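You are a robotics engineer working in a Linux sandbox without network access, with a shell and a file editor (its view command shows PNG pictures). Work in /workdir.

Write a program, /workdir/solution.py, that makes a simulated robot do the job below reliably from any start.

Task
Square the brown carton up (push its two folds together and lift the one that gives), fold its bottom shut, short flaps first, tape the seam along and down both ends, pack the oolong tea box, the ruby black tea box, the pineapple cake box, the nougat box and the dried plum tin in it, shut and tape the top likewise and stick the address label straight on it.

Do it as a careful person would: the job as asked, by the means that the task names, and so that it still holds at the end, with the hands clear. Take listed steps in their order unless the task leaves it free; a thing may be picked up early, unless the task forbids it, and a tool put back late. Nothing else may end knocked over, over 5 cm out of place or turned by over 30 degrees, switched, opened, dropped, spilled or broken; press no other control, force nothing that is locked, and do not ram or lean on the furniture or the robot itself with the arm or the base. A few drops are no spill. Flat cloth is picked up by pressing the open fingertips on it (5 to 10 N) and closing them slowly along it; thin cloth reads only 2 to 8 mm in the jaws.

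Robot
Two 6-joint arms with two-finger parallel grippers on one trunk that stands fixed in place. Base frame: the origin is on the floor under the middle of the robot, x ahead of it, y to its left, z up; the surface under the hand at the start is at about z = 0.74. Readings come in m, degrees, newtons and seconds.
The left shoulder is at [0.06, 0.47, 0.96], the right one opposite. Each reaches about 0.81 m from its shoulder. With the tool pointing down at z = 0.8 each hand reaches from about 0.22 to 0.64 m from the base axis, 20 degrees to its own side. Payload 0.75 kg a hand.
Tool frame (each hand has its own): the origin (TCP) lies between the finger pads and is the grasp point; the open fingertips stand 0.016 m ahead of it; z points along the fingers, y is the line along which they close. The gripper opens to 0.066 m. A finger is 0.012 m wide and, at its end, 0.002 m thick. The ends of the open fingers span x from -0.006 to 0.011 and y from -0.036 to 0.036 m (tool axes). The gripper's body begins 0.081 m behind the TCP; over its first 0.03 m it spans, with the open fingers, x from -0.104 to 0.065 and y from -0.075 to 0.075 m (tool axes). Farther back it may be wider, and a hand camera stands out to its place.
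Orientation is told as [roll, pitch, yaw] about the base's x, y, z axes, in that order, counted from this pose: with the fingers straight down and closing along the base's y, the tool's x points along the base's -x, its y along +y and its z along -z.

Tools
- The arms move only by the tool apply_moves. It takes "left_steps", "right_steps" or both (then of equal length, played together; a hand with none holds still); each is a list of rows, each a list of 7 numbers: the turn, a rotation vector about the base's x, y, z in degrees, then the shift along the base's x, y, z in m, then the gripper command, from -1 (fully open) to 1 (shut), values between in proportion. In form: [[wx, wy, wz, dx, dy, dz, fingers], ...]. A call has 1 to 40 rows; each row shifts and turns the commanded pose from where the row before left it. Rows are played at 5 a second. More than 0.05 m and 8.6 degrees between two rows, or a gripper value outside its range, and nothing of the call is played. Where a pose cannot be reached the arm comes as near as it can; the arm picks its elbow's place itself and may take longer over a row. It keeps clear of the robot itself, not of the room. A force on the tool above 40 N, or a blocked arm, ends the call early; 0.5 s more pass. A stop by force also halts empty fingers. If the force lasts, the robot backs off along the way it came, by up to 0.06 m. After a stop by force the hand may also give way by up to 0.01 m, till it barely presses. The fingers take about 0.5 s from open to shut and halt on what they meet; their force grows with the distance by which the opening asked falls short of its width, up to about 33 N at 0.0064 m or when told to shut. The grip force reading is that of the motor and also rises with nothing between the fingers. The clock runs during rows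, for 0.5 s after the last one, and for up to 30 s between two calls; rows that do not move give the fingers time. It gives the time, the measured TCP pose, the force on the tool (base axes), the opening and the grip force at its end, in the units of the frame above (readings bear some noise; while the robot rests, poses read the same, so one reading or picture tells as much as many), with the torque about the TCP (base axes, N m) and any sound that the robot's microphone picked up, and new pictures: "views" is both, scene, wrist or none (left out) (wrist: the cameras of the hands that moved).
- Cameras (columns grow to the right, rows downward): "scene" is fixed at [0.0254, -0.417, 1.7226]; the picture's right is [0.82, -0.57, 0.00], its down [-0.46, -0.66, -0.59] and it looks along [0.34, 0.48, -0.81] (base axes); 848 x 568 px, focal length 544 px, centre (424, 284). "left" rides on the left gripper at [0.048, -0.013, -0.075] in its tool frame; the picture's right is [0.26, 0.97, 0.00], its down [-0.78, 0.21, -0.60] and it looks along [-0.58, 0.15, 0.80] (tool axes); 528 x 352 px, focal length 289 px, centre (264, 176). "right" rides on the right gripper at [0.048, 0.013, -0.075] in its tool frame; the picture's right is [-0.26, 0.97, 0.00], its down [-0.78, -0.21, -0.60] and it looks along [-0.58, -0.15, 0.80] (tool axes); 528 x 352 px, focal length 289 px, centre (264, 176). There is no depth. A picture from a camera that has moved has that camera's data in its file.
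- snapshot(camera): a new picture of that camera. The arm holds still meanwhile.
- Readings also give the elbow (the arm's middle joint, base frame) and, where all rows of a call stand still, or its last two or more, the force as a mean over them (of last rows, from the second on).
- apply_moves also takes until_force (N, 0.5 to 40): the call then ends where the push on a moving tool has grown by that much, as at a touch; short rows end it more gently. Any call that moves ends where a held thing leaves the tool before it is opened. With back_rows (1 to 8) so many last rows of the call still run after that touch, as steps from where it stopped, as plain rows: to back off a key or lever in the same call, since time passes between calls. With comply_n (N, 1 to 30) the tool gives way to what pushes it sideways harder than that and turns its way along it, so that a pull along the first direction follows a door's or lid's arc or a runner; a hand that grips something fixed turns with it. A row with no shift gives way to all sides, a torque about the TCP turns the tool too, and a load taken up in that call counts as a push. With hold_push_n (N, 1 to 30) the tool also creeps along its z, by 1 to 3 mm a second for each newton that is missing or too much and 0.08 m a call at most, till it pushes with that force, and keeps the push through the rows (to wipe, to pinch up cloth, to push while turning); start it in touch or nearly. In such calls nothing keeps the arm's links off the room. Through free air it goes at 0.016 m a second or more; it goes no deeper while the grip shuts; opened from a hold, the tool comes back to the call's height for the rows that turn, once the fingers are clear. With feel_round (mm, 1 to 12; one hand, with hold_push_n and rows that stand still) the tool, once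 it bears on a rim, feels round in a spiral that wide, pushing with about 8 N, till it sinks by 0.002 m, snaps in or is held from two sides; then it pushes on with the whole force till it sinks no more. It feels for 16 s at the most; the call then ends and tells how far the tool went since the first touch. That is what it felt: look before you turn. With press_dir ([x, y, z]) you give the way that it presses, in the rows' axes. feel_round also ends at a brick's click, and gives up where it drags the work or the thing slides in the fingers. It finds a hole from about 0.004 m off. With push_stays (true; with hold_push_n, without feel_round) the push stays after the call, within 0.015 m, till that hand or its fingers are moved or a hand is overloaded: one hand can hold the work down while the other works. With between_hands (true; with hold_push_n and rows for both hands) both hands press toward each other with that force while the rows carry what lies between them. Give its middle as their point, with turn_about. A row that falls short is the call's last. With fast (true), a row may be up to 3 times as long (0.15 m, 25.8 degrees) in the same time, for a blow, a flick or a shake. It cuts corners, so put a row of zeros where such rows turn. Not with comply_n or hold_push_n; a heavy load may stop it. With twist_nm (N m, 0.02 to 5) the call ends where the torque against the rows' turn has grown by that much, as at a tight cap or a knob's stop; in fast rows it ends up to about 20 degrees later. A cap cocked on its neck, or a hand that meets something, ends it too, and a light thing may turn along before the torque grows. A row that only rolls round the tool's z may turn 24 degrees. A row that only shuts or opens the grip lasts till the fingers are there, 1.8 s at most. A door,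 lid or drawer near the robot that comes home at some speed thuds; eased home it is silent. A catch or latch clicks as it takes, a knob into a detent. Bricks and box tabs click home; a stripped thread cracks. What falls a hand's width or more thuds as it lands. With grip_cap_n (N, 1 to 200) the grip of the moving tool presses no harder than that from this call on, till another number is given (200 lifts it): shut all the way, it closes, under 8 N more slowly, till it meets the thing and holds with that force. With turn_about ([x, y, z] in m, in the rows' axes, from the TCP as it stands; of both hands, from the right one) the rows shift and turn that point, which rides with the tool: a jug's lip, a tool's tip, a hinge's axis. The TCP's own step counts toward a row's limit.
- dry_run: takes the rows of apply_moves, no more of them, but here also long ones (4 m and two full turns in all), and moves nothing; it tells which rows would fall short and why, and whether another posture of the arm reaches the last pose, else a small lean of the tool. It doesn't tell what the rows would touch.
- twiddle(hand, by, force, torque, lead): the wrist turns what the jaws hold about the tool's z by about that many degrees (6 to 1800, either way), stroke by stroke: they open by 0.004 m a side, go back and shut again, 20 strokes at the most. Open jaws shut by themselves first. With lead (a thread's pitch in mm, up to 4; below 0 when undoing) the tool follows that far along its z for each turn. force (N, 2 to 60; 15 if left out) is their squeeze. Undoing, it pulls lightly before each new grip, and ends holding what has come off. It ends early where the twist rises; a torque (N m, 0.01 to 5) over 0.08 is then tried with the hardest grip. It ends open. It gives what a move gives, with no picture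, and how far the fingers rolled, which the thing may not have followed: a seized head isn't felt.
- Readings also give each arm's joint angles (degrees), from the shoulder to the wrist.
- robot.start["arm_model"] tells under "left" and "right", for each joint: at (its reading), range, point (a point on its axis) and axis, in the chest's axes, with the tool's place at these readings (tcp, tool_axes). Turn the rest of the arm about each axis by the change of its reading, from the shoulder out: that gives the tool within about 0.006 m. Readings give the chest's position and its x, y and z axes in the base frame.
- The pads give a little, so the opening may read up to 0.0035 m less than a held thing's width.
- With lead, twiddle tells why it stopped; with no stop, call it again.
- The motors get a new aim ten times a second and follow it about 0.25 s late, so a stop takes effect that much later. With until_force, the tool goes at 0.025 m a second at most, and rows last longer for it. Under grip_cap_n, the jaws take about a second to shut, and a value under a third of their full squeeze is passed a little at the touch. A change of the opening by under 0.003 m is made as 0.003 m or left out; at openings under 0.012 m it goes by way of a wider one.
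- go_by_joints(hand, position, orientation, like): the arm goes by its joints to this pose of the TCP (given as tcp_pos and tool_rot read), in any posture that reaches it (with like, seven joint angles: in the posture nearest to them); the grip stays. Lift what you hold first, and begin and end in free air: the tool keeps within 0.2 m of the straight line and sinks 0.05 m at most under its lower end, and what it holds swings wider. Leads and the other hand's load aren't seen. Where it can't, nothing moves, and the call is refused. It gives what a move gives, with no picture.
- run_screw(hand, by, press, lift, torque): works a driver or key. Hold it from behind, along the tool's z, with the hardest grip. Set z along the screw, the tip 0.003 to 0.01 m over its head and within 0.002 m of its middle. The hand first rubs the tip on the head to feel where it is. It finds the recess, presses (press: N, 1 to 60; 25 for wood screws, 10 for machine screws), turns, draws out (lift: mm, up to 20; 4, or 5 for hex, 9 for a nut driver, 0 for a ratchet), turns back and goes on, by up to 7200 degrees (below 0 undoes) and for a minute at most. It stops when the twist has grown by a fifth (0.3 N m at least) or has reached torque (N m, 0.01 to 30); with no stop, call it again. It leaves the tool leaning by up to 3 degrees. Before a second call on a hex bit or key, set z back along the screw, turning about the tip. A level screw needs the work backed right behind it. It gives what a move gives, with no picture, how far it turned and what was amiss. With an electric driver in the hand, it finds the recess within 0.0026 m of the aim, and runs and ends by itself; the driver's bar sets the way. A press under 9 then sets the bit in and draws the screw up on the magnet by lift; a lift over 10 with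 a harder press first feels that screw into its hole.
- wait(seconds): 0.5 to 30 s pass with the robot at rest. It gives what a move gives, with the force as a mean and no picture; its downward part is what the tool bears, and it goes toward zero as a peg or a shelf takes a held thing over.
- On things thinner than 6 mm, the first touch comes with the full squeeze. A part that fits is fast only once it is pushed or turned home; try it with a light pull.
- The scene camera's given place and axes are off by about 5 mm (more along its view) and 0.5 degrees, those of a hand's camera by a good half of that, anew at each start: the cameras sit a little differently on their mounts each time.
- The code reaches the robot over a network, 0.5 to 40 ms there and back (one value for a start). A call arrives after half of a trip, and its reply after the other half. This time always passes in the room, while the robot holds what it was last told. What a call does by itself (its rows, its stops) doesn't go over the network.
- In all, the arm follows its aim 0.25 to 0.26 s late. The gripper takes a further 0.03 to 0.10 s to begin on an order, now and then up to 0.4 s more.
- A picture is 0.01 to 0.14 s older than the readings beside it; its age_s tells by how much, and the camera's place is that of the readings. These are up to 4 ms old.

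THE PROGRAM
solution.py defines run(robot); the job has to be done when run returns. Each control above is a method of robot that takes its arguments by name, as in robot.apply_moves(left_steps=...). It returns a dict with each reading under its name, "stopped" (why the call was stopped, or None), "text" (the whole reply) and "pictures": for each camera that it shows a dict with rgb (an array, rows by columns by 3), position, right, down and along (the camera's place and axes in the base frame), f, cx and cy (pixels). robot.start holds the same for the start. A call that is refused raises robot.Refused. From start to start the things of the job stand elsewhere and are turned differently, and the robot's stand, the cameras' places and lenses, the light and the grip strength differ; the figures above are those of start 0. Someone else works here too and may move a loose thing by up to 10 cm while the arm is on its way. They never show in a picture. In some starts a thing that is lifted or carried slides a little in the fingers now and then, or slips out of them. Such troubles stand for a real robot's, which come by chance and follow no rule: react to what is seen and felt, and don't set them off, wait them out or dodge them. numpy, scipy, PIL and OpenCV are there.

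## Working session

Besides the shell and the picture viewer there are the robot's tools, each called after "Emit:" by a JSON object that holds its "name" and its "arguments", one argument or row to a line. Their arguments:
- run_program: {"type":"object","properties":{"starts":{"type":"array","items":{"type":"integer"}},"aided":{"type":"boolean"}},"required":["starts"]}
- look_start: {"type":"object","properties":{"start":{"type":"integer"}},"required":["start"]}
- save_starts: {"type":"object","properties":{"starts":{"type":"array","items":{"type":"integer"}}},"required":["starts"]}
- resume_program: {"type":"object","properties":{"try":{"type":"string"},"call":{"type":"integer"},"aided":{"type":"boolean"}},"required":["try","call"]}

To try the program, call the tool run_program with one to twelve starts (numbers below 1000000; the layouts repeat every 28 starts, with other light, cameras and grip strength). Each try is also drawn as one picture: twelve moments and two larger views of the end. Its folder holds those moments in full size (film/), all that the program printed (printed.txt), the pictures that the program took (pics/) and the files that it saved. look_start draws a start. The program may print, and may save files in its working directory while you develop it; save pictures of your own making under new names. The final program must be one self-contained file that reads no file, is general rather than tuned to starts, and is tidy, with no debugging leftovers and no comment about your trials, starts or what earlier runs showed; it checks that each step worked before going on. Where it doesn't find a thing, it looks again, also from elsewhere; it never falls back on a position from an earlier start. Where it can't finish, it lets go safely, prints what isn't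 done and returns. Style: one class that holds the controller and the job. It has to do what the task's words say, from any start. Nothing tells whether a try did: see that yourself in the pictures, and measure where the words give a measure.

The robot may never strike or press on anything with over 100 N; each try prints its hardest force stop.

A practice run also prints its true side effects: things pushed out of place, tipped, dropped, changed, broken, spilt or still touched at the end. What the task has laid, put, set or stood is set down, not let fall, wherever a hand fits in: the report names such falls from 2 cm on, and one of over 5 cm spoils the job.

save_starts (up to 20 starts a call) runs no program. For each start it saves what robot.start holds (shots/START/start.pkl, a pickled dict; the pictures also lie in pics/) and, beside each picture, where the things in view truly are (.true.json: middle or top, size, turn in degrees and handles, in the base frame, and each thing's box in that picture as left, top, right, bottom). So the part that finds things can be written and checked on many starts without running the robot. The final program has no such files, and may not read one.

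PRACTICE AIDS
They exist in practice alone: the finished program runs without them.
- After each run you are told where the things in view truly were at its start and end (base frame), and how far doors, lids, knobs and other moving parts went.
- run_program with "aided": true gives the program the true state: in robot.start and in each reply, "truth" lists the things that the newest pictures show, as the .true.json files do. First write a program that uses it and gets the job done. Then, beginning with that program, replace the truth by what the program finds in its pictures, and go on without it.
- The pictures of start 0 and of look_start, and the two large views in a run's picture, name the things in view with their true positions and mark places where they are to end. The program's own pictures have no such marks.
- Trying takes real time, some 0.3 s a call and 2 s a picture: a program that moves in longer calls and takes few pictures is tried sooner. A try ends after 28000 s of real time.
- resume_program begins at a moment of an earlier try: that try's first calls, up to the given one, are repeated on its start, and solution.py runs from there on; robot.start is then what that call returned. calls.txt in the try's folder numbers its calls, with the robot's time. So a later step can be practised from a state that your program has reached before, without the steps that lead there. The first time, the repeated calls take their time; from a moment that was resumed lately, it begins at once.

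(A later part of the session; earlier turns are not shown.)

```bash
cd /workdir && ls runs/097_start46 | head -60; ls runs/ | tail -30; cat dev/dev.py | head -120
```

```text
calls.txt
film
film.png
fit001.pkl
fit002.pkl
fit003.pkl
fit004.pkl
fit005.pkl
fit006.pkl
fit007.pkl
fit008.pkl
fit009.pkl
fit010.pkl
fit011.pkl
fit012.pkl
fit013.pkl
fit014.pkl
fit015.pkl
fit016.pkl
fit017.pkl
fit018.pkl
fit019.pkl
fit020.pkl
fit021.pkl
fit022.pkl
fit023.pkl
fit024.pkl
fit025.pkl
fit026.pkl
fit027.pkl
fit028.pkl
fit029.pkl
fit030.pkl
fit031.pkl
fit032.pkl
fit033.pkl
fit034.pkl
fit035.pkl
fit036.pkl
fit037.pkl
fit038.pkl
fit039.pkl
fit040.pkl
fit041.pkl
fit042.pkl
fit043.pkl
fit044.pkl
fit045.pkl
fit046.pkl
fit047.pkl
fit048.pkl
fit049.pkl
fit050.pkl
fit051.pkl
fit052.pkl
fit053.pkl
fit054.pkl
fit055.pkl
fit056.pkl
fit057.pkl
095_start26
095_start3
095_start4
095_start5
095_start8
095_start9
096_start1
096_start13
096_start15
096_start16
096_start2
096_start24
096_start27
096_start3
096_start4
096_start5
096_start8
096_start9
097_start34
097_start35
097_start38
097_start39
097_start41
097_start45
097_start46
097_start47
097_start48
097_start49
097_start52
097_start53
import sys,os,pickle,time
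sys.path.insert(0,'/workdir/dev')
from built import *
from PIL import Image
np.set_printoptions(precision=4,suppress=True,linewidth=200)
_out=[]
def log(*a):
    if not _out: _out.append(open('out.txt','w'))
    _out[0].write(' '.join(map(str,a))+'\n');_out[0].flush()
def I(a): return '('+','.join(str(int(round(x))) for x in a)+')'
FAKE=bool(os.environ.get('FAKE'))
GUN='red tape gun';GC=vec(-.1415,.0505,0);GH=vec(-.2346,.0323,0)
class Dev(Job):
    def __init__(s,robot,state=None):
        s.n=0;s.k=0;s.truth={};s.say=None;s.verbose=True
        super().__init__(robot)
        if state:
            d=pickle.load(open(state if state[0]=='/' else f'/workdir/runs/{state}.pkl','rb'));s.__dict__.update(d['job']);s.k=0;s.recs=[]
        s.lg=open('log.txt','w');s.note(robot.start)
    def note(s,r):
        if r.get('truth'): s.truth={**s.truth,**{t['name']:t for t in r['truth']}};s.fresh={t['name'] for t in r['truth']}
    def save(s,name):
        j={k:v for k,v in s.__dict__.items() if k not in('robot','lg','reading','told')}
        pickle.dump(dict(job=j,n=s.n,r={k:v for k,v in s.reading.items() if k!='pictures'},truth=s.truth),open(f'st_{name}.pkl','wb'));log('SAVED',name,'call',s.n)
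    def call(s,name,**kw):
        r=super().call(name,**kw);s.n+=1;s.note(r)
        s.lg.write(f'--- {s.n} {name} { {k:v for k,v in kw.items() if "steps" not in k} }\n{r["text"]}\n');s.lg.flush()
        ex=[l for l in r['text'].split('\n') if 'stopped' in l or 'out of reach' in l or 'sound' in l or 'heard' in l]
        if ex: log(f'  [{s.n}] !!',' | '.join(ex).replace("the force on the tool changed by as much as was asked; the commanded pose now lies on the row's line, as far along as the tool got",'TOUCH')[:220])
        return r
    def rec(s):
        for h in HANDS:
            q=s.joints(h)-s.zero[h];c=follow(h,q,[s.sent[h]])[0][0];T,ax,pt=links(h,q)
            s.__dict__.setdefault('recs',[]).append((h,q,c,np.cross(ax,T[:3,3]-pt)@s.reading[h+'_force']+ax@s.reading[h+'_wrist_torque']))
    def st(s,tag='',hands=HANDS):
        o=f'[{s.n}] {s.reading["time_s"]:.0f}s {tag} '
        for h in hands:
            d=difference(s.aim(h),s.where(h));o+=f"{h[0]}:{I(s.where(h)[:3,3]*1000)} "+(f"q{I(s.plan[h])} m{follow(h,s.plan[h],[s.aim(h)])[1]:.0f} " if FAKE else f"e{I(d[3:]*1000)} r{I(d[:3])} F{I(s.reading[h+'_force'])} w{s.width(h)*1000:.0f} ")
        log(o)
    def go(s,tag=None,**kw):
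        r=s.move(**kw);s.rec()
        if tag is not None: s.st(tag,[h for h in HANDS if kw.get(h) is not None])
        return r
    def pic(s,cam,name=''):
        r=s.call('snapshot',camera=cam);p=r['pictures'][cam];s.k+=1;name=f'p{s.k:02d}_{name}_{cam}'
        Image.fromarray(p['rgb']).save(name+'.png')
        pickle.dump(dict(pic=p,r={k:v for k,v in s.reading.items() if k!='pictures'},truth=r.get('truth'),zero=s.zero),open(name+'.pkl','wb'))
        return p
    def see(s,tag='',pic=False,cam='scene'):
        s.pic(cam) if pic else s.call('snapshot',camera=cam)
        if FAKE: return
        o='';old=s.__dict__.setdefault('told',{})
        for n,t in sorted(s.truth.items()):
            if n not in s.fresh or n==GUN or 'inside' in n: continue
            if 'now' in t:
                if abs(t['now']-old.get(n,90 if 'wall' in n else 0))>1.5: o+=f"{''.join(w[0] for w in n.replace('back','K').split()[2:])}={t['now']:.0f} ";old[n]=t['now']
            elif 'centre' in t:
                v=vec(*t['centre'],t['yaw']/1000,t.get('tilt',0)/1000)
                if n not in old and n!='brown carton': old[n]=v
                if np.abs(v-old.get(n,0)).max()>.0015: o+=f"{n.split()[-2] if 'box' in n else n.split()[-1]}{I(v*1000)} ";old[n]=v
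        o+=s.gunsay() if getattr(s,'armed',0) else ''
        if o: log('     ',tag,o)
    def truebox(s):
        """frame at the table under the standing carton's middle; x toward its back wall"""
        t=s.truth['brown carton'];B=turn(Z,t['yaw']+90);c=vec(*t['centre'])+.0768*B[:3,0]
        return shift(c[0],c[1],0)@B
    def gunpose(s,h='right'):
        t=s.truth[GUN];c=vec(*t['centre']);hd=vec(*t['handles'][0]);T=s.where(h)
        G0=(T@s.gin)[:3,:3] if getattr(s,'gin',None) is not None else np.column_stack([T[:3,2],T[:3,1],-T[:3,0]])
        vr=lambda w:Rotation.from_rotvec(w,degrees=True).as_matrix()
        def f(w):
            G=vr(w)@G0;e=wrap(np.degrees(np.arctan2(G[1,0],G[0,0]))-t['yaw'])
            return np.r_[(G@(GC-GH)-(c-hd))/.0005,(np.degrees(np.arccos(np.clip(G[2,2],-1,1)))-t['tilt'])/.4,e*np.hypot(G[0,0],G[1,0])/.4*(abs(G[2,0])<.9),w/8]
        G=vr(least_squares(f,np.zeros(3)).x)@G0;G=pose((c-G@GC+hd-G@GH)/2,G);s.gin=inverse(T)@G
        return G
    def gunsay(s):
        if FAKE or GUN not in s.fresh: return 'no gun'
        G=s.gunpose();Gi=s.gin;B=getattr(s,'B',np.eye(4));t=s.truth['brown carton']
        if abs(t.get('tilt',90)-90)<5: B=turn(Z,wrap(t['yaw']+90,180));B=shift(*(vec(*t['centre'])+.0768*B[:3,0]*(1 if getattr(s,'legs',1) else -1))[:2],0)@B
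        L=inverse(B)@G
        return f"GUN {I(L[:3,3]*1000)} phi={np.degrees(np.arctan2(-L[2,0],L[1,0])):.0f} bank={np.degrees(np.arcsin(L[2,2])):.0f} skew={np.degrees(np.arcsin(-L[1,2])):.0f} | b={np.degrees(np.arctan2(-Gi[0,0],Gi[2,0])):.0f} p={np.degrees(np.arcsin(Gi[1,0])):.1f} in{I(Gi[:3,3]*1000)}"
    def reach(s,h,goal,then=(),tag='reach'):
        qs,room=follow(h,s.plan[h],subdivide(s.aim(h),[goal,*then]))
        if room>5 and min(abs(q[4]) for q in qs[:len(subdivide(s.aim(h),[goal]))])>10: return s.go(tag,**{h:goal})
        q=max(postures(h,goal)[0],key=lambda q:follow(h,q,subdivide(goal,[goal,*then]))[1]);s.swing(h,q);s.st(tag+' by joints',[h])
def gunframe(p,phi):
    """gun pose in a carton frame for travel toward -y"""
    return pose(p,np.column_stack([vec(0,cos(phi),-sin(phi)),vec(0,sin(phi),cos(phi)),X]))

def upright(b):
    t=b.truth['brown carton inside'];return shift(*t['top'][:2],0)@turn(Z,wrap(t['yaw']+90,180))

def surveyed(robot):
    """Dev with calibration; runs the survey unless resumed right after it"""
    import glob
    if robot.start['time_s']<1:
        b=Dev(robot);views=b.survey();pickle.dump(dict(views=views,mount=b.mount,truth=b.truth),open('survey.pkl','wb'));b.save('surveyed')
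    else:
        d=find(robot,'surveyed');b=Dev(robot,d+'/st_surveyed');views=pickle.load(open(f'/workdir/runs/{d}/survey.pkl','rb'))['views']
    if not FAKE: b.calibrate(views)
    return b
def find(robot,name='*'):
    import glob
    for f in sorted(glob.glob(f'/workdir/runs/*/st_{name}.pkl'),reverse=True):
        r=pickle.load(open(f,'rb')).get('r')
        if r and abs(r['time_s']-robot.start['time_s'])<1.5 and all(np.allclose(r[h+'_tcp_pos'],robot.start[h+'_tcp_pos'],atol=5e-3) for h in HANDS):
            return f.split('/')[-2] if name!='*' else f[14:-4]
    raise Exception('no saved state')
```

```bash
cd /workdir && grep -n "trying again" runs/097_start46/out.txt | head -3; awk 'NR>=1' runs/097_start46/out.txt | sed -n '/SAVED folded /,/tape gun is not/p' | cut -c1-230 | head -90
```

```text
67:# trying again: the carton is not to be seen
211:# trying again: stopped in row 22 (right hand): the held thing left the tool; the commanded pose is now the measured one
256:# trying again: the tape gun is not to be seen
SAVED folded call 172
   fit35 scarlet n2 (341,-331,7,1) q0.84 sd(1,0,0,1)
   fit36 scarlet n2 (341,-331,7,1) q0.84 sd(1,0,0,1)
[178] 285s approach r:(341,-330,841) e(1,1,1) r(0,-1,0) F(1,1,2) w46 
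   fit37 scarlet n2 (341,-330,7,1) q0.73 sd(1,0,0,1)
   fit38 scarlet n2 (341,-330,7,1) q0.73 sd(1,0,0,1)
[182] 287s descend r:(342,-329,794) e(1,1,2) r(0,-1,0) F(0,0,2) w46 
[184] 288s descend r:(342,-329,782) e(1,0,2) r(0,0,0) F(1,0,2) w46 
[187] 293s take_gun r:(483,-314,957) e(-1,-1,-1) r(0,0,0) F(-6,-2,-3) w22 
[189] 295s take_gun r:(484,-314,1074) e(0,-1,-4) r(0,1,0) F(1,1,-7) w22 
[191] 297s take_gun r:(483,-313,1072) e(0,0,-6) r(0,1,0) F(5,3,-3) w22 
[193] 300s looks r:(397,-328,1173) e(1,-2,-2) r(-1,0,0) F(1,1,-6) w22 
   fit39 maroon n3 (-22,0,-14,0,1) q0.51 sd(0,0,0,0,0)
   fit40 maroon n3 (-22,0,-15,0,1) q0.56 sd(0,0,0,0,0)
   in hand (89,-33,222)
       GUN (31,-212,980) phi=45 bank=5 skew=5 | b=-21 p=-0.5 in(89,-35,222)
[199] 305s take_gun r:(481,-313,1074) e(-2,0,-4) r(0,1,0) F(0,0,-2) w22 
       GUN (239,-361,884) phi=86 bank=38 skew=-6 | b=-30 p=-0.3 in(121,-34,208)
[201] 309s looks r:(398,-324,1169) e(1,-3,-1) r(-1,0,0) F(-3,0,-7) w22 
       GUN (7,-208,973) phi=46 bank=1 skew=-0 | b=-30 p=-0.2 in(123,-35,207)
   fit41 maroon n3 (-30,0,-16,0,0) q0.53 sd(0,0,1,0,0)
       GUN (7,-208,973) phi=46 bank=1 skew=-0 | b=-30 p=-0.2 in(123,-35,207)
   fit42 maroon n3 (-30,0,-16,0,0) q0.54 sd(0,0,1,0,0)
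       GUN (7,-208,973) phi=46 bank=1 skew=-0 | b=-30 p=-0.2 in(123,-35,207)
   in hand (121,-33,207)
       GUN (7,-209,973) phi=46 bank=1 skew=-0 | b=-30 p=-0.7 in(123,-36,206)
[207] 313s hover r:(391,-103,1155) e(1,-1,-3) r(-1,-1,1) F(-3,-3,-7) w22 
       GUN (-1,1,949) phi=50 bank=1 skew=-1 | b=-30 p=-1.0 in(125,-37,207)
  [210] !! heard: rip
[210] 315s roll r:(389,-96,1134) e(0,1,19) r(4,0,-2) F(-1,-3,7) w22 
       GUN (-1,10,929) phi=49 bank=0 skew=0 | b=-31 p=2.1 in(127,-26,207)
  [212] !! heard: rip
[212] 317s roll r:(386,-138,1119) e(-1,3,15) r(3,1,-2) F(2,4,5) w22 
       GUN (-2,-13,929) phi=43 bank=0 skew=2 | b=-30 p=3.8 in(123,-18,209)
  [214] !! heard: rip, rip
[214] 320s roll r:(387,-218,1083) e(-1,4,11) r(3,1,-2) F(3,4,3) w22 
       GUN (1,-58,930) phi=31 bank=0 skew=2 | b=-29 p=5.1 in(120,-14,210)
  [216] !! heard: rip, rip
[216] 324s roll r:(388,-291,1061) e(-1,1,4) r(0,-1,0) F(2,2,-3) w22 
       GUN (0,-150,885) phi=39 bank=-0 skew=2 | b=-28 p=-4.8 in(117,-52,207)
[218] 326s roll r:(387,-311,1032) e(-1,1,0) r(-1,0,0) F(0,0,-2) w22 
       GUN (-3,-144,886) phi=29 bank=-1 skew=2 | b=-29 p=-4.6 in(117,-52,207)
[220] 328s tack l:(384,108,967) e(-3,0,-1) r(0,0,0) F(-1,0,-4) w66 
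       GUN (-3,-143,887) phi=29 bank=-1 skew=2 | b=-29 p=-4.3 in(117,-51,208)
[223] 330s tape_right_end l:(382,184,879) e(-2,0,-1) r(0,0,0) F(2,0,2) w66 
       GUN (-3,-144,885) phi=29 bank=-1 skew=2 | b=-29 p=-4.8 in(116,-52,208)
[225] 332s tape_right_end l:(385,160,879) e(0,0,-1) r(0,0,0) F(-4,3,2) w66 
       GUN (-3,-143,885) phi=29 bank=-1 skew=2 | b=-29 p=-4.8 in(116,-52,208)
[227] 333s roll r:(388,-298,1030) e(-1,0,-1) r(-1,0,0) F(0,-1,-1) w22 
       carton(309,24,866,-89,90) GUN (-1,-126,887) phi=28 bank=-1 skew=2 | b=-28 p=-4.6 in(116,-52,208)
  [229] !! heard: rip
[229] 335s roll r:(387,-286,1028) e(3,-7,-4) r(-3,-2,0) F(2,-11,-1) w23 
       carton(313,31,866,-91,90) GUN (5,-124,878) phi=30 bank=1 skew=1 | b=-28 p=-6.9 in(115,-61,206)
  [231] !! heard: rip
[231] 336s tape_right_end 
       carton(309,32,866,-91,90) GUN (3,-125,875) phi=30 bank=1 skew=1 | b=-28 p=-7.1 in(115,-62,206)
[233] 337s roll r:(379,-284,1050) e(3,-5,-4) r(-3,-2,0) F(2,-7,-8) w23 
       carton(306,32,878,-91,90) GUN (2,-123,900) phi=30 bank=1 skew=0 | b=-28 p=-7.1 in(115,-62,206)
[235] 339s roll r:(377,-285,1028) e(2,-5,-4) r(-3,-2,0) F(0,-10,-2) w23 
       carton(304,32,867,-91,90) GUN (2,-124,877) phi=31 bank=1 skew=0 | b=-28 p=-7.2 in(115,-62,206)
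[237] 341s roll r:(378,-286,1003) e(3,-6,-3) r(-3,-2,0) F(0,-12,0) w23 
       GUN (4,-125,853) phi=31 bank=1 skew=1 | b=-28 p=-7.4 in(115,-63,205)
[239] 345s roll r:(378,-190,1092) e(6,-8,3) r(-2,-2,1) F(-2,-11,-2) w23 
       GUN (6,-130,865) phi=61 bank=4 skew=-4 | b=-29 p=-7.3 in(117,-63,206)
  [241] !! heard: snap
[241] 348s roll r:(375,-266,1060) e(0,1,-3) r(-1,0,0) F(5,2,-4) w23 
       carton(301,28,866,-91,90) GUN (-2,-136,872) phi=43 bank=1 skew=-2 | b=-29 p=-6.5 in(116,-59,207)
[243] 350s tape_right_end 
       GUN (21,-205,973) phi=46 bank=0 skew=-1 | b=-29 p=-6.5 in(116,-60,206)
[246] 353s push_box 
       GUN (22,-349,981) phi=42 bank=1 skew=0 | b=-29 p=-2.9 in(118,-46,212)
[248] 358s push_box l:(387,5,877) e(-1,1,-2) r(0,0,0) F(-5,5,1) w66 
       carton(304,-125,866,-92,90) GUN (20,-196,982) phi=42 bank=1 skew=-1 | b=-29 p=-2.8 in(118,-46,213)
[250] 360s push_box l:(388,40,987) e(1,0,-2) r(0,0,0) F(-1,0,-3) w66 
       GUN (21,-197,982) phi=43 bank=1 skew=-0 | b=-28 p=-3.4 in(117,-48,212)
   fit43 card n2 (380,-127,-2,92,87,85,92,90) q0.76 sd(0,1,0,1,6,3,6,6)
       GUN (21,-197,983) phi=42 bank=1 skew=-0 | b=-28 p=-3.1 in(118,-47,212)
   fit44 card n2 (380,-127,-2,92,87,85,92,90) q0.76 sd(0,1,0,1,6,2,6,6)
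       GUN (21,-197,983) phi=42 bank=1 skew=-0 | b=-28 p=-3.1 in(118,-47,212)
[256] 365s looks r:(367,-484,1172) e(1,0,0) r(0,1,0) F(4,-3,-2) w22 
       GUN (2,-198,983) phi=42 bank=-0 skew=2 | b=-28 p=-3.2 in(117,-47,212)
   fit45 maroon n3 (-28,-3,-18,-1,2) q0.49 sd(0,0,0,0,0)
       GUN (2,-198,983) phi=42 bank=-0 skew=2 | b=-28 p=-3.2 in(117,-47,212)
   fit46 maroon n3 (-28,-3,-18,-1,2) q0.49 sd(0,0,0,0,0)
       GUN (2,-198,983) phi=42 bank=-0 skew=2 | b=-28 p=-3.2 in(117,-47,212)
   in hand (116,-45,211)
       GUN (2,-198,983) phi=42 bank=-0 skew=2 | b=-28 p=-3.2 in(117,-47,212)
[263] 372s strip l:(334,-58,939) e(0,-4,16) r(-1,-1,0) F(-1,3,13) w19 
       carton(306,-126,866,-92,90) GUN (-1,-197,983) phi=42 bank=-0 skew=2 | b=-28 p=-3.3 in(117,-48,211)
  [265] !! heard: thud | stopped in row 22 (right hand): the held thing left the tool; the commanded pose is now the measured one
```

```bash
cd /workdir && sed -n '205,275p' runs/097_start46/out.txt | cut -c1-230; grep -n "^--- 26[3-6] " -A22 runs/097_start46/log.txt | cut -c1-200 | head -100
```

```text
       GUN (2,-198,983) phi=42 bank=-0 skew=2 | b=-28 p=-3.2 in(117,-47,212)
[263] 372s strip l:(334,-58,939) e(0,-4,16) r(-1,-1,0) F(-1,3,13) w19 
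       carton(306,-126,866,-92,90) GUN (-1,-197,983) phi=42 bank=-0 skew=2 | b=-28 p=-3.3 in(117,-48,211)
  [265] !! heard: thud | stopped in row 22 (right hand): the held thing left the tool; the commanded pose is now the measured one
[265] 377s hover r:(388,-29,1124) e(0,0,0) r(0,0,0) F(2,3,3) w0 
       nougat(382,391,764,-89,0) cake(409,482,757,-109,0) GUN (-30,343,868) phi=-176 bank=0 skew=7 | b=165 p=-60.4 in(188,113,277)
# trying again: stopped in row 22 (right hand): the held thing left the tool; the commanded pose is now the measured one
#   line [1609, 1341, 1298, 1232, 655, 684]
       GUN (-30,343,868) phi=-175 bank=0 skew=7 | b=165 p=-60.2 in(188,114,277)
[268] 380s withdraw l:(301,-37,1046) e(0,-7,26) r(-2,-1,-1) F(0,1,-4) w20 
       GUN (-29,343,868) phi=-175 bank=0 skew=7 | b=165 p=-60.3 in(187,115,276)
  swing left (-74,11,95,57,36,-30)
[271] 382s withdraw r:(357,-48,1204) e(-6,-1,20) r(3,-1,-1) F(-3,-6,-5) w0 
       GUN (-29,343,868) phi=-175 bank=0 skew=7 | b=163 p=-57.3 in(208,76,363)
  swing right (60,11,56,-16,77,69)
   fit47 card n2 (382,-128,-2,92,87,85,92,90) q0.81 sd(0,1,0,1,6,3,6,6)
       no gun
   fit48 card n2 (382,-128,-2,92,87,85,92,90) q0.81 sd(0,1,0,1,6,4,6,6)
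       no gun
   fit49 scarlet n2 (341,-330,7,0) q0.00 sd(50,50,20,4)
       no gun
   fit50 scarlet n2 (341,-330,7,0) q0.00 sd(50,50,20,4)
       no gun
   fit51 scarlet n2 (341,-330,7,0) q0.00 sd(125,125,50,10)
       no gun
   fit52 scarlet n2 (341,-330,7,0) q0.00 sd(125,125,50,10)
       no gun
   fit53 scarlet n4 (341,-330,7,0) q0.00 sd(50,50,20,4)
       no gun
   fit54 scarlet n4 (341,-330,7,0) q0.00 sd(50,50,20,4)
       no gun
   fit55 scarlet n4 (341,-330,7,0) q0.00 sd(125,125,50,10)
       no gun
   fit56 scarlet n4 (341,-330,7,0) q0.00 sd(125,125,50,10)
       no gun
   fit57 scarlet n4 (341,-330,7,0) q0.00 sd(250,250,100,20)
       no gun
   fit58 scarlet n4 (341,-330,7,0) q0.00 sd(250,250,100,20)
       no gun
   fit59 scarlet n6 (341,-330,7,0) q0.00 sd(50,50,20,4)
       no gun
   fit60 scarlet n6 (341,-330,7,0) q0.00 sd(50,50,20,4)
       no gun
   fit61 scarlet n6 (341,-330,7,0) q0.00 sd(125,125,50,10)
       no gun
   fit62 scarlet n6 (341,-330,7,0) q0.00 sd(125,125,50,10)
       no gun
   fit63 scarlet n6 (341,-330,7,0) q0.00 sd(250,250,100,20)
       no gun
   fit64 scarlet n6 (341,-330,7,0) q0.00 sd(250,250,100,20)
       no gun
# trying again: the tape gun is not to be seen
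#   line [1609, 1185, 905, 849]
       no gun
[291] 406s withdraw r:(354,-482,1020) e(0,-2,0) r(0,0,0) F(1,0,-2) w66 
       no gun
  swing right (-13,-16,113,16,80,-105)
   fit65 scarlet n2 (341,-330,7,0) q0.00 sd(50,50,20,4)
       no gun
   fit66 scarlet n2 (341,-330,7,0) q0.00 sd(50,50,20,4)
       no gun
   fit67 scarlet n2 (341,-330,7,0) q0.00 sd(125,125,50,10)
       no gun
   fit68 scarlet n2 (341,-330,7,0) q0.00 sd(125,125,50,10)
       no gun
   fit69 scarlet n4 (341,-330,7,0) q0.00 sd(50,50,20,4)
       no gun
   fit70 scarlet n4 (341,-330,7,0) q0.00 sd(50,50,20,4)
       no gun
   fit71 scarlet n4 (341,-330,7,0) q0.00 sd(125,125,50,10)
       no gun
3444:--- 263 apply_moves {}
3445-time_s: 371.5
3446-left_tcp_pos: [0.3368, -0.0549, 0.9361]
3447-left_tool_rot: [45.2, -37.0, -96.6]
3448-left_force: [-1.3, 2.9, 12.7]
3449-left_wrist_torque: [0.01, 0.02, 0.01]
3450-left_gripper_width: 0.0192
3451-left_grasp_force: 0.0
3452-left_joint angles: [71.1, 27.1, 0.0, 93.2, -73.2, 28.6, 48.2]
3453-left_elbow: [0.1219, 0.2909, 1.2]
3454-right_tcp_pos: [0.3612, -0.4815, 1.161]
3455-right_tool_rot: [51.5, -14.6, -25.6]
3456-right_force: [3.0, -2.0, -3.3]
3457-right_wrist_torque: [-0.47, 0.0, -0.04]
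3458-right_gripper_width: 0.0219
3459-right_grasp_force: 33.4
3460-right_joint angles: [-34.1, -20.9, 0.0, 107.1, 52.8, 90.0, -13.7]
3461-right_elbow: [0.0171, -0.441, 1.2612]
3462-left joints allow a turn about the tool's z of: [220.0, -120.0]
3463-chest position: [0.0001, 0.0002, 0.9599]
3464-chest axes: [[1.0, 0.0, 0.0001], [0.0, 1.0, -0.0001], [-0.0001, 0.0001, 1.0]]
3465:--- 264 snapshot {'camera': 'scene'}
3466-taken
3467:--- 265 apply_moves {}
3468-time_s: 377.1
3469-left_tcp_pos: [0.3367, -0.0552, 0.9366]
3470-left_tool_rot: [45.8, -36.9, -97.3]
3471-left_force: [-0.1, 0.9, 3.2]
3472-left_wrist_torque: [-0.01, 0.07, -0.11]
3473-left_gripper_width: 0.0201
3474-left_grasp_force: 0.1
3475-left_joint angles: [71.1, 27.1, 0.0, 93.3, -74.0, 28.5, 48.4]
3476-left_elbow: [0.1211, 0.2911, 1.2]
3477-right_tcp_pos: [0.3867, -0.0293, 1.1267]
3478-right_tool_rot: [27.1, -28.4, -17.3]
3479-right_force: [1.9, 2.7, 2.9]
3480-right_wrist_torque: [-0.1, 0.06, -0.06]
3481-right_gripper_width: 0.0
3482-right_grasp_force: 23.3
3483-right_joint angles: [60.0, 16.4, 0.0, 63.6, -19.8, 66.8, 72.7]
3484-right_elbow: [0.1311, -0.3468, 1.231]
3485-right joints allow a turn about the tool's z of: [100.0, -240.0]
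3486-chest position: [0.0001, 0.0002, 0.9599]
3487-chest axes: [[1.0, 0.0, 0.0001], [0.0, 1.0, -0.0001], [-0.0001, 0.0001, 1.0]]
3488-heard: thud
3489-stopped in row 22 (right hand): the held thing left the tool; the commanded pose is now the measured one
3490:--- 266 snapshot {'camera': 'scene'}
3491-taken
3492---- 267 snapshot {'camera': 'scene'}
3493-taken
3494---- 268 apply_moves {}
3495-time_s: 379.8
3496-left_tcp_pos: [0.3037, -0.0343, 1.043]
3497-left_tool_rot: [45.5, -37.9, -97.4]
3498-left_force: [0.1, 1.1, -3.9]
3499-left_wrist_torque: [-0.08, -0.03, -0.08]
3500-left_gripper_width: 0.0204
3501-left_grasp_force: 0.2
3502-left_joint angles: [74.2, 13.6, 0.0, 92.7, -55.0, 36.5, 28.1]
3503-left_elbow: [0.095, 0.346, 1.238]
3504-right_tcp_pos: [0.3862, -0.0296, 1.1256]
3505-right_tool_rot: [27.0, -28.4, -17.3]
3506-right_force: [1.3, 2.5, 2.0]
3507-right_wrist_torque: [-0.05, 0.04, -0.04]
3508-right_gripper_width: 0.0
3509-right_grasp_force: 23.7
3510-right_joint angles: [60.0, 16.4, 0.0, 63.7, -19.9, 66.8, 72.7]
3511-right_elbow: [0.1311, -0.3468, 1.231]
3512-left joints allow a turn about the tool's z of: [200.0, -140.0]
```

View /workdir/runs/097_start46/film.png

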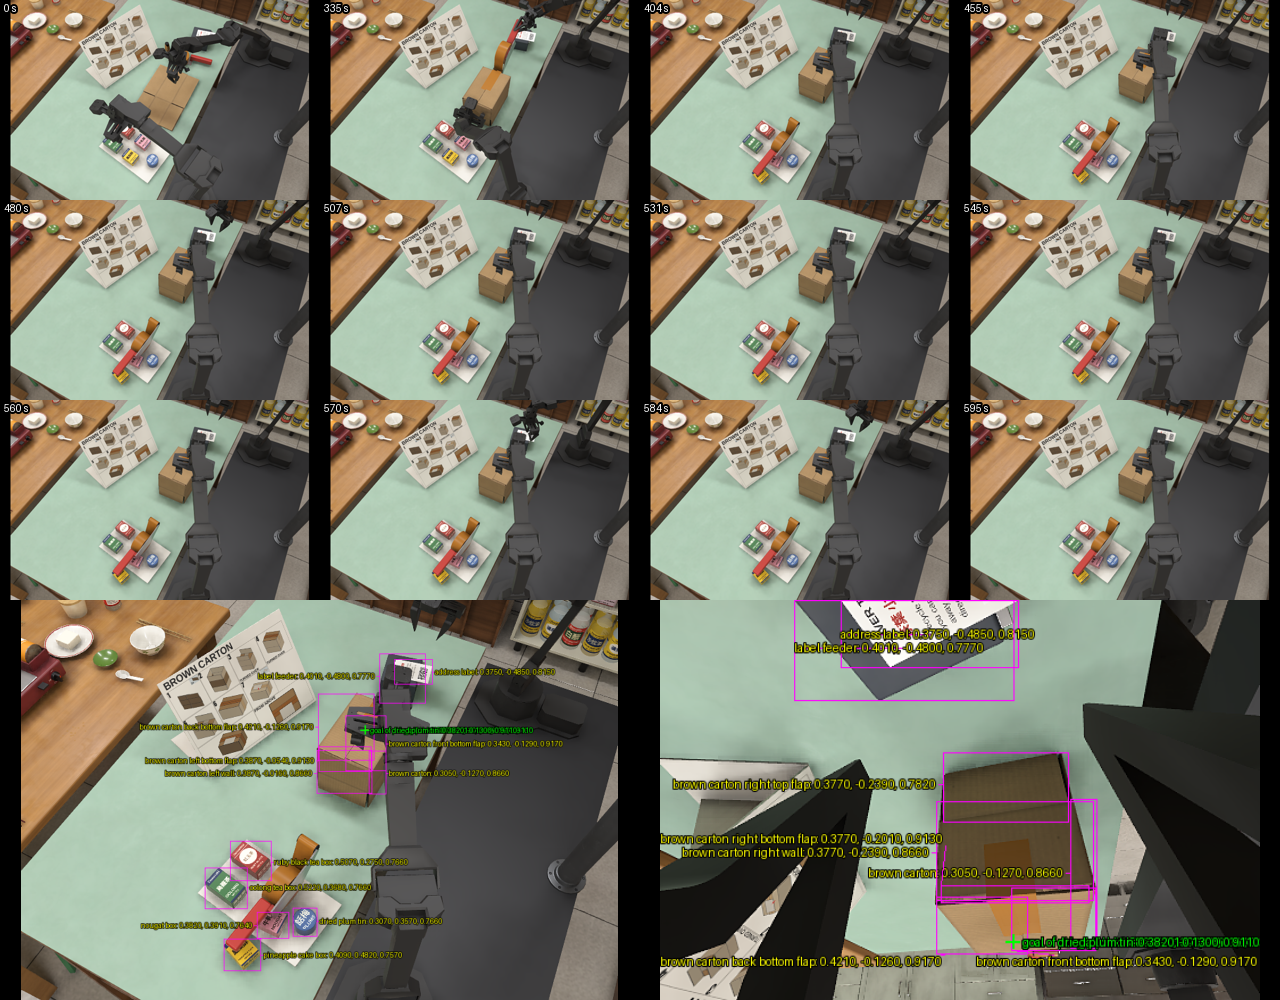

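```bash
cd /workdir && grep -l "held thing left" runs/*/out.txt | wc -l; for f in $(grep -l "held thing left" runs/0[6-9]*/out.txt); do echo "$f: $(grep -m3 -A1 '!!.*held thing left' $f | cut -c1-150 | tr '\n' ' ')"; done | cut -c1-420; ls runs | wc -l
```

```text
6
runs/088_start0/out.txt:   [367] !! stopped in row 6 (left hand): the held thing left the tool; the commanded pose is now the measured one [367] 519s pack l:(450,454,882) e(0,0,0) r(0,0,0) F(2,-1,1) w21  
runs/096_start3/out.txt:   [481] !! stopped in row 7 (left hand): the held thing left the tool; the commanded pose is now the measured one [481] 648s pick l:(538,366,928) e(0,0,0) r(0,0,0) F(-2,0,0) w22  
runs/097_start39/out.txt:   [497] !! stopped in row 5 (left hand): the held thing left the tool; the commanded pose is now the measured one [497] 680s pick l:(313,387,887) e(0,0,0) r(0,0,0) F(0,-1,0) w13  
runs/097_start46/out.txt:   [265] !! heard: thud | stopped in row 22 (right hand): the held thing left the tool; the commanded pose is now the measured one [265] 377s hover r:(388,-29,1124) e(0,0,0) r(0,0,0) F(2,3,3) w0  
147
```

```bash
cd /workdir && ls runs | awk -F_ '{a[$1]=a[$1]" "substr($2,6)} END{for(k in a) print k":"a[k]}' | sort | tail -32; cat dev/hist.py | head -30
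```

```text
066: 0
067: 0
068: 0
069: 0
070: 0
071: 0
072: 0
073: 0
074: 0
075: 0
076: 0
077: 0
078: 0
079: 0
080: 0
081: 0
082: 0
083: 0
084: 0
085: 1 16 2 3 5 9
086: 0
087: 0
088: 0
089: 0
090: 0
091: 1 16 2 3 4 9
092: 1
093: 1 16 2 24 4 9
094: 9
095: 1 12 15 16 2 24 26 3 4 5 8 9
096: 1 13 15 16 2 24 27 3 4 5 8 9
097: 34 35 38 39 41 45 46 47 48 49 52 53
"""hist.py run : how loose things moved, by the truth in the saved fits"""
import sys,glob,pickle,numpy as np
for d in sorted(glob.glob(f'/workdir/runs/{sys.argv[1]}*')):
    old={};o=''
    for fn in sorted(glob.glob(d+'/fit*.pkl')):
        f=pickle.load(open(fn,'rb'))
        for n,t in f['truth'].items():
            if 'centre' in t and 'carton' not in n and t['centre'][2]<.9:
                v=np.array([*t['centre'][:2],t['yaw']/1000])*1000
                if n in old and np.abs(v-old[n])[:2].max()>8 and (v[1]>150 or 'gun' in n or 'label' in n or 'leaf' in n): o+=f"{fn[-7:-4]}:{f.get('by','')} {n} {np.int32(old[n])}->{np.int32(v)}; "
                old[n]=v
    print(d[14:],o)
```

```bash
cd /workdir && sed -n '/SAVED nougat/,/FAILED/p' runs/097_start34/out.txt | cut -c1-200 | head -60; sed -n '1466p' dev/built.py
```

```text
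SAVED nougat call 489
   fit68 card n2 (385,-27,-3,89,-55,-61,-49,-54) q0.53 sd(1,1,0,1,1,2,2,1)
   fit69 card n2 (385,-27,-3,90,-55,-61,-49,-54) q0.53 sd(1,1,0,1,1,2,2,1)
   fit70 blue n2 (55,55,38) (-114,29,-27,-1) c0.63 q0.87
     -> (342,294,765) 0 guess (457,264,766)
[499] 664s approach l:(294,269,830) e(-5,5,0) r(0,0,0) F(0,0,2) w66 
   fit71 blue n2 (55,55,38) (1,0,-44,-1) c0.58 q0.77
     -> (343,294,765) 35 guess (342,294,765)
[504] 667s pick l:(335,288,815) e(2,0,-1) r(0,0,0) F(-3,3,2) w66 
[507] 670s descend l:(341,293,789) e(0,0,1) r(0,0,0) F(0,0,2) w66 
[508] 670s descend l:(345,294,780) e(2,0,1) r(0,0,0) F(-3,2,2) w66 
[510] 674s pick l:(343,295,958) e(0,1,0) r(0,0,0) F(0,0,-4) w55 
[511] 677s set_down l:(390,65,962) e(0,-1,3) r(0,0,0) F(-6,9,-3) w55 
[511] 677s set_down l:(390,65,962) e(0,-1,3) r(0,0,0) F(-6,9,-3) w55 
# trying again: the left hand cannot reach
#   line [1609, 1505, 1466, 653]
       tin(390,61,947,-68,0) 
[513] 679s withdraw l:(368,97,1021) e(1,-2,1) r(0,0,0) F(6,-8,2) w55 
  swing left (-56,30,50,14,106,-122)
[515] 680s withdraw r:(344,-226,1147) e(0,-1,1) r(0,0,0) F(-5,-3,-4) w66 
  swing right (37,-3,74,6,99,-55)
   fit72 card n2 (385,-26,-3,89,-55,-60,-50,-54) q0.57 sd(0,1,0,0,1,2,2,1)
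       tin(364,98,1029,-69,2) 
   fit73 card n2 (385,-26,-3,89,-55,-60,-50,-54) q0.57 sd(0,1,0,0,1,2,2,1)
[521] 686s set_down l:(384,67,960) e(-6,1,1) r(0,1,0) F(-6,9,-3) w55 
[521] 686s set_down l:(384,67,960) e(-6,1,1) r(0,1,0) F(-6,9,-3) w55 
# trying again: the left hand cannot reach
#   line [1609, 1505, 1466, 653]
       tin(385,63,945,-68,0) 
[523] 688s withdraw l:(367,98,1019) e(0,0,-1) r(0,0,0) F(6,-9,2) w55 
  swing left (-56,30,50,14,106,-122)
[525] 689s withdraw r:(345,-225,1146) e(2,0,0) r(0,0,0) F(-3,-4,-4) w66 
  swing right (37,-3,74,6,99,-55)
   fit74 card n2 (385,-27,-3,89,-55,-60,-50,-54) q0.59 sd(1,1,0,0,1,2,2,1)
       tin(364,98,1029,-68,2) 
   fit75 card n2 (385,-27,-3,89,-55,-60,-50,-54) q0.59 sd(0,1,0,0,1,2,2,1)
[531] 694s set_down l:(386,62,957) e(-4,-4,-2) r(0,0,0) F(-7,10,-3) w55 
[531] 694s set_down l:(386,62,957) e(-4,-4,-2) r(0,0,0) F(-7,10,-3) w55 
# trying again: the left hand cannot reach
#   line [1609, 1505, 1466, 653]
       tin(387,58,942,-68,0) 
[533] 696s withdraw l:(366,98,1018) e(-1,-1,-2) r(0,0,0) F(6,-8,1) w55 
  swing left (-56,30,50,14,106,-122)
[535] 698s withdraw r:(345,-224,1144) e(1,1,-1) r(0,0,0) F(-4,-4,-4) w66 
  swing right (38,-3,74,6,99,-55)
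   fit76 card n2 (386,-27,-3,89,-55,-60,-49,-54) q0.55 sd(0,1,0,0,1,2,2,1)
       tin(363,98,1027,-68,2) 
   fit77 card n2 (385,-27,-3,89,-55,-60,-49,-54) q0.54 sd(0,1,0,0,1,2,2,1)
[541] 703s set_down l:(388,63,958) e(-2,-2,-1) r(0,0,0) F(-7,10,-4) w55 
[541] 703s set_down l:(388,63,958) e(-2,-2,-1) r(0,0,0) F(-7,10,-4) w55 
FAILED dried Trouble('the left hand cannot reach') line [1609, 1505, 1466, 653]
        self.move(left=self.setting(name, 0, 0.14) @ self.held)
```

```bash
cd /workdir && sed -n '/SAVED ready/,/FAILED/p' runs/097_start53/out.txt | cut -c1-200 | head -130
```

```text
SAVED ready call 34
   fit7 card n3 (419,49,-1,2) q0.80 sd(0,0,0,0)
       Kw=178 lw=2 
   fit8 card n3 (419,49,-1,2) q0.80 sd(0,0,0,0)
[41] 97s approach l:(399,175,793) e(-1,2,3) r(-1,-1,0) F(0,0,2) w0 r:(392,-231,801) e(-1,0,11) r(1,-1,0) F(1,1,2) w0 
   fit9 card n3 (420,50,-1,2) q0.71 sd(1,0,0,0)
       rw=2 
   fit10 card n3 (420,50,-1,2) q0.69 sd(1,0,0,0)
[46] 100s touch_down l:(397,177,765) e(-2,2,-1) r(0,0,0) F(1,0,3) w0 r:(396,-231,766) e(1,-1,1) r(0,-1,0) F(-1,0,2) w0 
[47] 101s touch_down l:(397,177,763) e(-2,2,-1) r(0,0,0) F(0,-1,2) w0 r:(395,-231,764) e(0,-1,0) r(0,0,0) F(-2,-1,2) w0 
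[48] 101s touch_down l:(397,177,762) e(-2,3,0) r(0,0,0) F(1,-1,2) w0 r:(395,-231,763) e(-1,-2,0) r(0,0,0) F(-1,-1,3) w0 
[49] 102s touch_down l:(397,177,760) e(-3,3,-1) r(0,0,0) F(0,0,1) w0 r:(395,-231,762) e(0,-2,1) r(0,0,0) F(-1,-2,2) w0 
[50] 103s touch_down l:(397,177,759) e(-3,3,-1) r(0,0,0) F(0,0,4) w0 r:(395,-231,760) e(0,-2,0) r(0,0,0) F(-2,-2,2) w0 
[51] 104s touch_down l:(398,176,759) e(-1,1,1) r(0,0,0) F(-7,7,9) w0 r:(395,-231,759) e(0,-2,0) r(0,0,0) F(-2,-2,4) w0 
[52] 104s touch_down r:(395,-231,758) e(0,-2,2) r(0,0,0) F(-4,-3,8) w0 
[53] 106s open_out l:(398,169,758) e(2,8,2) r(0,0,1) F(-3,10,13) w0 r:(393,-220,760) e(-4,-3,-2) r(0,0,0) F(3,3,-4) w0 
  [54] !! stopped in row 4 (left hand): the force on the tool passed its limit at 40 N (the readings are from after the stop); the commanded pose is now the measured one
[54] 108s open_out l:(400,162,762) e(0,0,0) r(0,0,0) F(-2,0,1) w0 r:(404,-219,765) e(0,0,0) r(0,0,0) F(1,1,1) w0 
[55] 111s open_out l:(402,174,899) e(6,-3,6) r(0,0,0) F(0,0,-2) w0 r:(399,-234,896) e(4,0,-5) r(-1,0,-1) F(1,0,-3) w0 
   fit11 card n3 (440,51,-4,2) q0.15 sd(6,1,1,1)
       carton(347,66,742,-93,0) 
   fit12 card n3 (345,61,-3,2) q0.76 sd(0,0,0,0)
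# trying again: the carton did not give
#   line [1609, 970]
[62] 117s withdraw l:(306,127,1095) e(6,-6,5) r(0,1,-1) F(-4,4,-4) w66 
  swing left (-54,2,79,0,87,15)
[64] 119s withdraw r:(378,-223,1085) e(9,3,-4) r(-1,1,-1) F(-4,-4,-3) w66 
  swing right (35,-1,83,6,88,-55)
   fit13 card n3 (346,61,-4,2) q0.80 sd(0,0,0,0)
   fit14 card n3 (346,61,-4,2) q0.79 sd(0,0,0,0)
[72] 128s approach l:(332,188,790) e(-1,2,0) r(0,0,0) F(0,-1,2) w0 r:(305,-218,790) e(-2,-1,-1) r(0,0,0) F(0,1,2) w0 
   fit15 card n3 (347,62,-3,2) q0.69 sd(1,0,0,0)
       nougat(407,280,764,-92,0) 
   fit16 card n3 (347,62,-3,2) q0.70 sd(1,0,0,0)
[76] 130s touch_down l:(331,187,765) e(-1,0,-1) r(0,0,0) F(1,-1,2) w0 r:(311,-217,767) e(1,0,1) r(0,0,0) F(-2,-2,3) w0 
[77] 130s touch_down l:(331,187,762) e(-1,1,-2) r(0,0,0) F(0,-1,2) w0 r:(311,-216,765) e(2,1,1) r(0,0,0) F(-1,-3,2) w0 
[78] 131s touch_down l:(330,187,761) e(-2,1,-2) r(0,0,0) F(1,-1,2) w0 r:(311,-216,763) e(2,1,0) r(0,0,0) F(-2,-3,3) w0 
[79] 132s touch_down l:(331,187,759) e(-1,1,-2) r(0,0,0) F(0,0,2) w0 r:(312,-216,761) e(3,1,0) r(0,0,0) F(-1,-2,3) w0 
[80] 133s touch_down l:(333,186,759) e(1,-1,0) r(0,0,0) F(-2,3,3) w0 r:(312,-216,761) e(3,1,1) r(0,0,0) F(-2,-2,2) w0 
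[81] 134s touch_down l:(333,185,759) e(1,-1,1) r(0,0,0) F(-5,5,8) w0 r:(312,-215,759) e(3,1,1) r(0,0,0) F(-4,-5,5) w0 
[82] 134s touch_down r:(313,-215,759) e(3,1,2) r(0,0,0) F(-5,-4,8) w0 
[83] 137s open_out l:(332,181,758) e(3,9,1) r(0,0,1) F(-9,18,21) w0 r:(311,-205,762) e(0,-1,-1) r(0,0,0) F(2,3,-2) w0 
[84] 139s open_out l:(336,176,761) e(10,26,-9) r(3,0,3) F(-1,33,1) w0 r:(317,-205,765) e(-2,-31,-15) r(-5,2,-1) F(-3,-35,-2) w0 
[85] 140s open_out l:(338,174,762) e(11,24,-8) r(2,0,3) F(0,32,-1) w0 r:(319,-202,794) e(1,-29,-15) r(-4,2,-2) F(-2,-31,-2) w0 
[86] 141s open_out l:(338,174,763) e(12,23,-7) r(2,-1,2) F(1,32,0) w0 r:(322,-189,830) e(7,-23,-3) r(-3,1,-1) F(-3,-34,10) w0 
[87] 142s open_out l:(339,174,763) e(10,24,-10) r(3,0,2) F(-1,28,-1) w0 r:(323,-166,864) e(10,-12,9) r(-1,-1,-1) F(-2,-24,15) w0 
[88] 144s open_out l:(337,174,761) e(7,20,-10) r(2,0,2) F(0,10,0) w0 r:(318,-144,880) e(6,-3,10) r(0,-1,1) F(-5,-11,12) w0 
[89] 145s open_out l:(334,172,768) e(4,13,-9) r(2,0,1) F(4,9,-4) w0 r:(318,-132,887) e(7,-3,8) r(1,-1,0) F(-1,-11,13) w0 
[90] 147s open_out l:(327,88,774) e(1,1,-3) r(0,0,1) F(-2,5,2) w0 r:(312,-192,889) e(2,0,0) r(0,0,0) F(2,2,0) w0 
[91] 148s open_out l:(326,83,772) e(0,2,-5) r(0,0,0) F(0,1,1) w0 r:(312,-179,897) e(2,-1,0) r(0,0,0) F(-2,-6,0) w0 
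[92] 149s open_out l:(326,83,774) e(-1,2,-4) r(1,0,1) F(1,0,0) w0 r:(312,-155,898) e(0,0,-1) r(0,0,0) F(-2,-6,1) w0 
[93] 150s open_out l:(327,86,774) e(0,3,-3) r(0,0,1) F(0,1,1) w0 r:(313,-129,897) e(1,0,0) r(0,0,0) F(-3,-6,1) w0 
[94] 151s open_out l:(325,82,776) e(-1,0,-2) r(0,0,0) F(1,2,-4) w0 r:(311,-155,898) e(0,0,-2) r(0,0,0) F(1,3,0) w0 
[95] 152s open_out l:(326,82,774) e(0,0,-1) r(0,0,0) F(0,2,-4) w0 r:(311,-179,895) e(0,0,-2) r(0,1,0) F(3,4,0) w0 
[96] 153s open_out l:(327,94,771) e(0,-1,-1) r(0,0,0) F(0,1,-3) w0 r:(311,-196,886) e(1,1,-2) r(0,0,0) F(2,4,0) w0 
[97] 154s open_out l:(330,171,768) e(-1,-2,-1) r(0,0,0) F(2,-2,-5) w0 r:(314,-142,877) e(1,-1,1) r(0,0,0) F(-1,-5,0) w0 
[98] 156s open_out l:(334,169,766) e(3,-4,7) r(-1,-1,0) F(-8,10,18) w0 r:(314,-160,864) e(1,-1,1) r(0,0,0) F(2,3,-1) w0 
[99] 157s open_out l:(332,175,758) e(0,0,-1) r(0,0,0) F(0,1,5) w0 r:(311,-177,843) e(-1,1,-1) r(0,0,1) F(0,0,3) w0 
[100] 160s open_out l:(330,189,896) e(1,0,1) r(0,0,0) F(0,0,-3) w0 r:(311,-203,963) e(1,1,0) r(0,0,0) F(1,0,-2) w0 
   fit17 card n3 (356,53,-5,42) q0.70 sd(0,0,0,0)
       carton(356,58,742,-93,0) Kw=139 lw=41 rw=41 
   fit18 card n3 (356,53,-5,42) q0.70 sd(0,0,0,0)
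SAVED opened call 106
[109] 173s stand_up l:(217,10,890) e(-2,1,-2) r(0,0,0) F(0,-2,2) w66 
  [112] !! left hand out of reach, approached as far as the arm can: row 5 (row 5: the arm would meet the robot's body; short by 0.01 m and 1.0 degrees)
[112] 176s stand_up l:(231,6,864) e(0,0,0) r(0,0,0) F(-1,4,5) w65 
# trying again: the left hand is out of reach
#   line [1609, 1011, 655, 684]
[114] 179s withdraw l:(197,28,1023) e(1,-4,3) r(-1,0,0) F(0,-1,-2) w66 
  swing left (-91,-1,116,75,47,-30)
[116] 181s withdraw r:(289,-452,1077) e(3,-1,0) r(-1,0,0) F(-3,0,-4) w66 
  swing right (5,-28,111,0,94,5)
   fit19 card n3 (356,53,-4,42) q0.74 sd(0,0,0,0)
   fit20 card n3 (356,53,-4,42) q0.74 sd(0,0,0,0)
[125] 195s stand_up l:(217,11,894) e(-2,1,1) r(0,0,0) F(1,-2,2) w66 
  [127] !! left hand out of reach, approached as far as the arm can: row 4 (row 4: the arm would meet the robot's body; short by 0.008 m and 1.0 degrees)
[127] 197s stand_up l:(219,6,867) e(0,0,0) r(0,0,0) F(-4,8,12) w64 
# trying again: the left hand is out of reach
#   line [1609, 1011, 655, 684]
[129] 200s withdraw l:(190,33,1018) e(6,1,-2) r(-1,0,1) F(0,0,-3) w66 
  swing left (-92,-2,116,74,48,-31)
[131] 202s withdraw r:(288,-452,1077) e(1,-2,-1) r(0,0,0) F(-3,0,-4) w66 
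  swing right (5,-28,111,0,94,5)
   fit21 card n3 (356,52,-4,42) q0.74 sd(0,0,0,0)
   fit22 card n3 (356,52,-4,42) q0.74 sd(0,0,0,0)
[140] 216s stand_up l:(217,6,893) e(-1,-3,0) r(0,0,0) F(0,-1,1) w66 
  [143] !! left hand out of reach, approached as far as the arm can: row 3 (row 3: the arm would meet the robot's body; short by 0.005 m and 0.0 degrees)
[143] 218s stand_up l:(217,9,868) e(0,0,0) r(0,0,0) F(-1,2,6) w65 
# trying again: the left hand is out of reach
#   line [1609, 1011, 655, 684]
[145] 221s withdraw l:(181,37,1020) e(-2,2,0) r(-1,0,0) F(0,0,-2) w66 
  swing left (-93,-2,116,73,48,-30)
[147] 223s withdraw r:(287,-452,1076) e(0,-2,-2) r(0,0,-1) F(-3,-1,-3) w66 
  swing right (5,-28,111,0,94,5)
   fit23 card n3 (356,52,-4,42) q0.74 sd(0,0,0,0)
   fit24 card n3 (356,52,-4,42) q0.73 sd(0,0,0,0)
[156] 237s stand_up l:(217,8,893) e(-2,-1,0) r(0,0,0) F(-1,-1,2) w66 
  [157] !! left hand out of reach, approached as far as the arm can: row 5 (row 5: the arm would meet the robot's body; short by 0.009 m and 1.0 degrees)
[157] 239s stand_up l:(233,6,864) e(0,0,0) r(0,0,0) F(-1,4,4) w65 
FAILED stood Trouble('the left hand is out of reach') line [1609, 1011, 655, 684]
```

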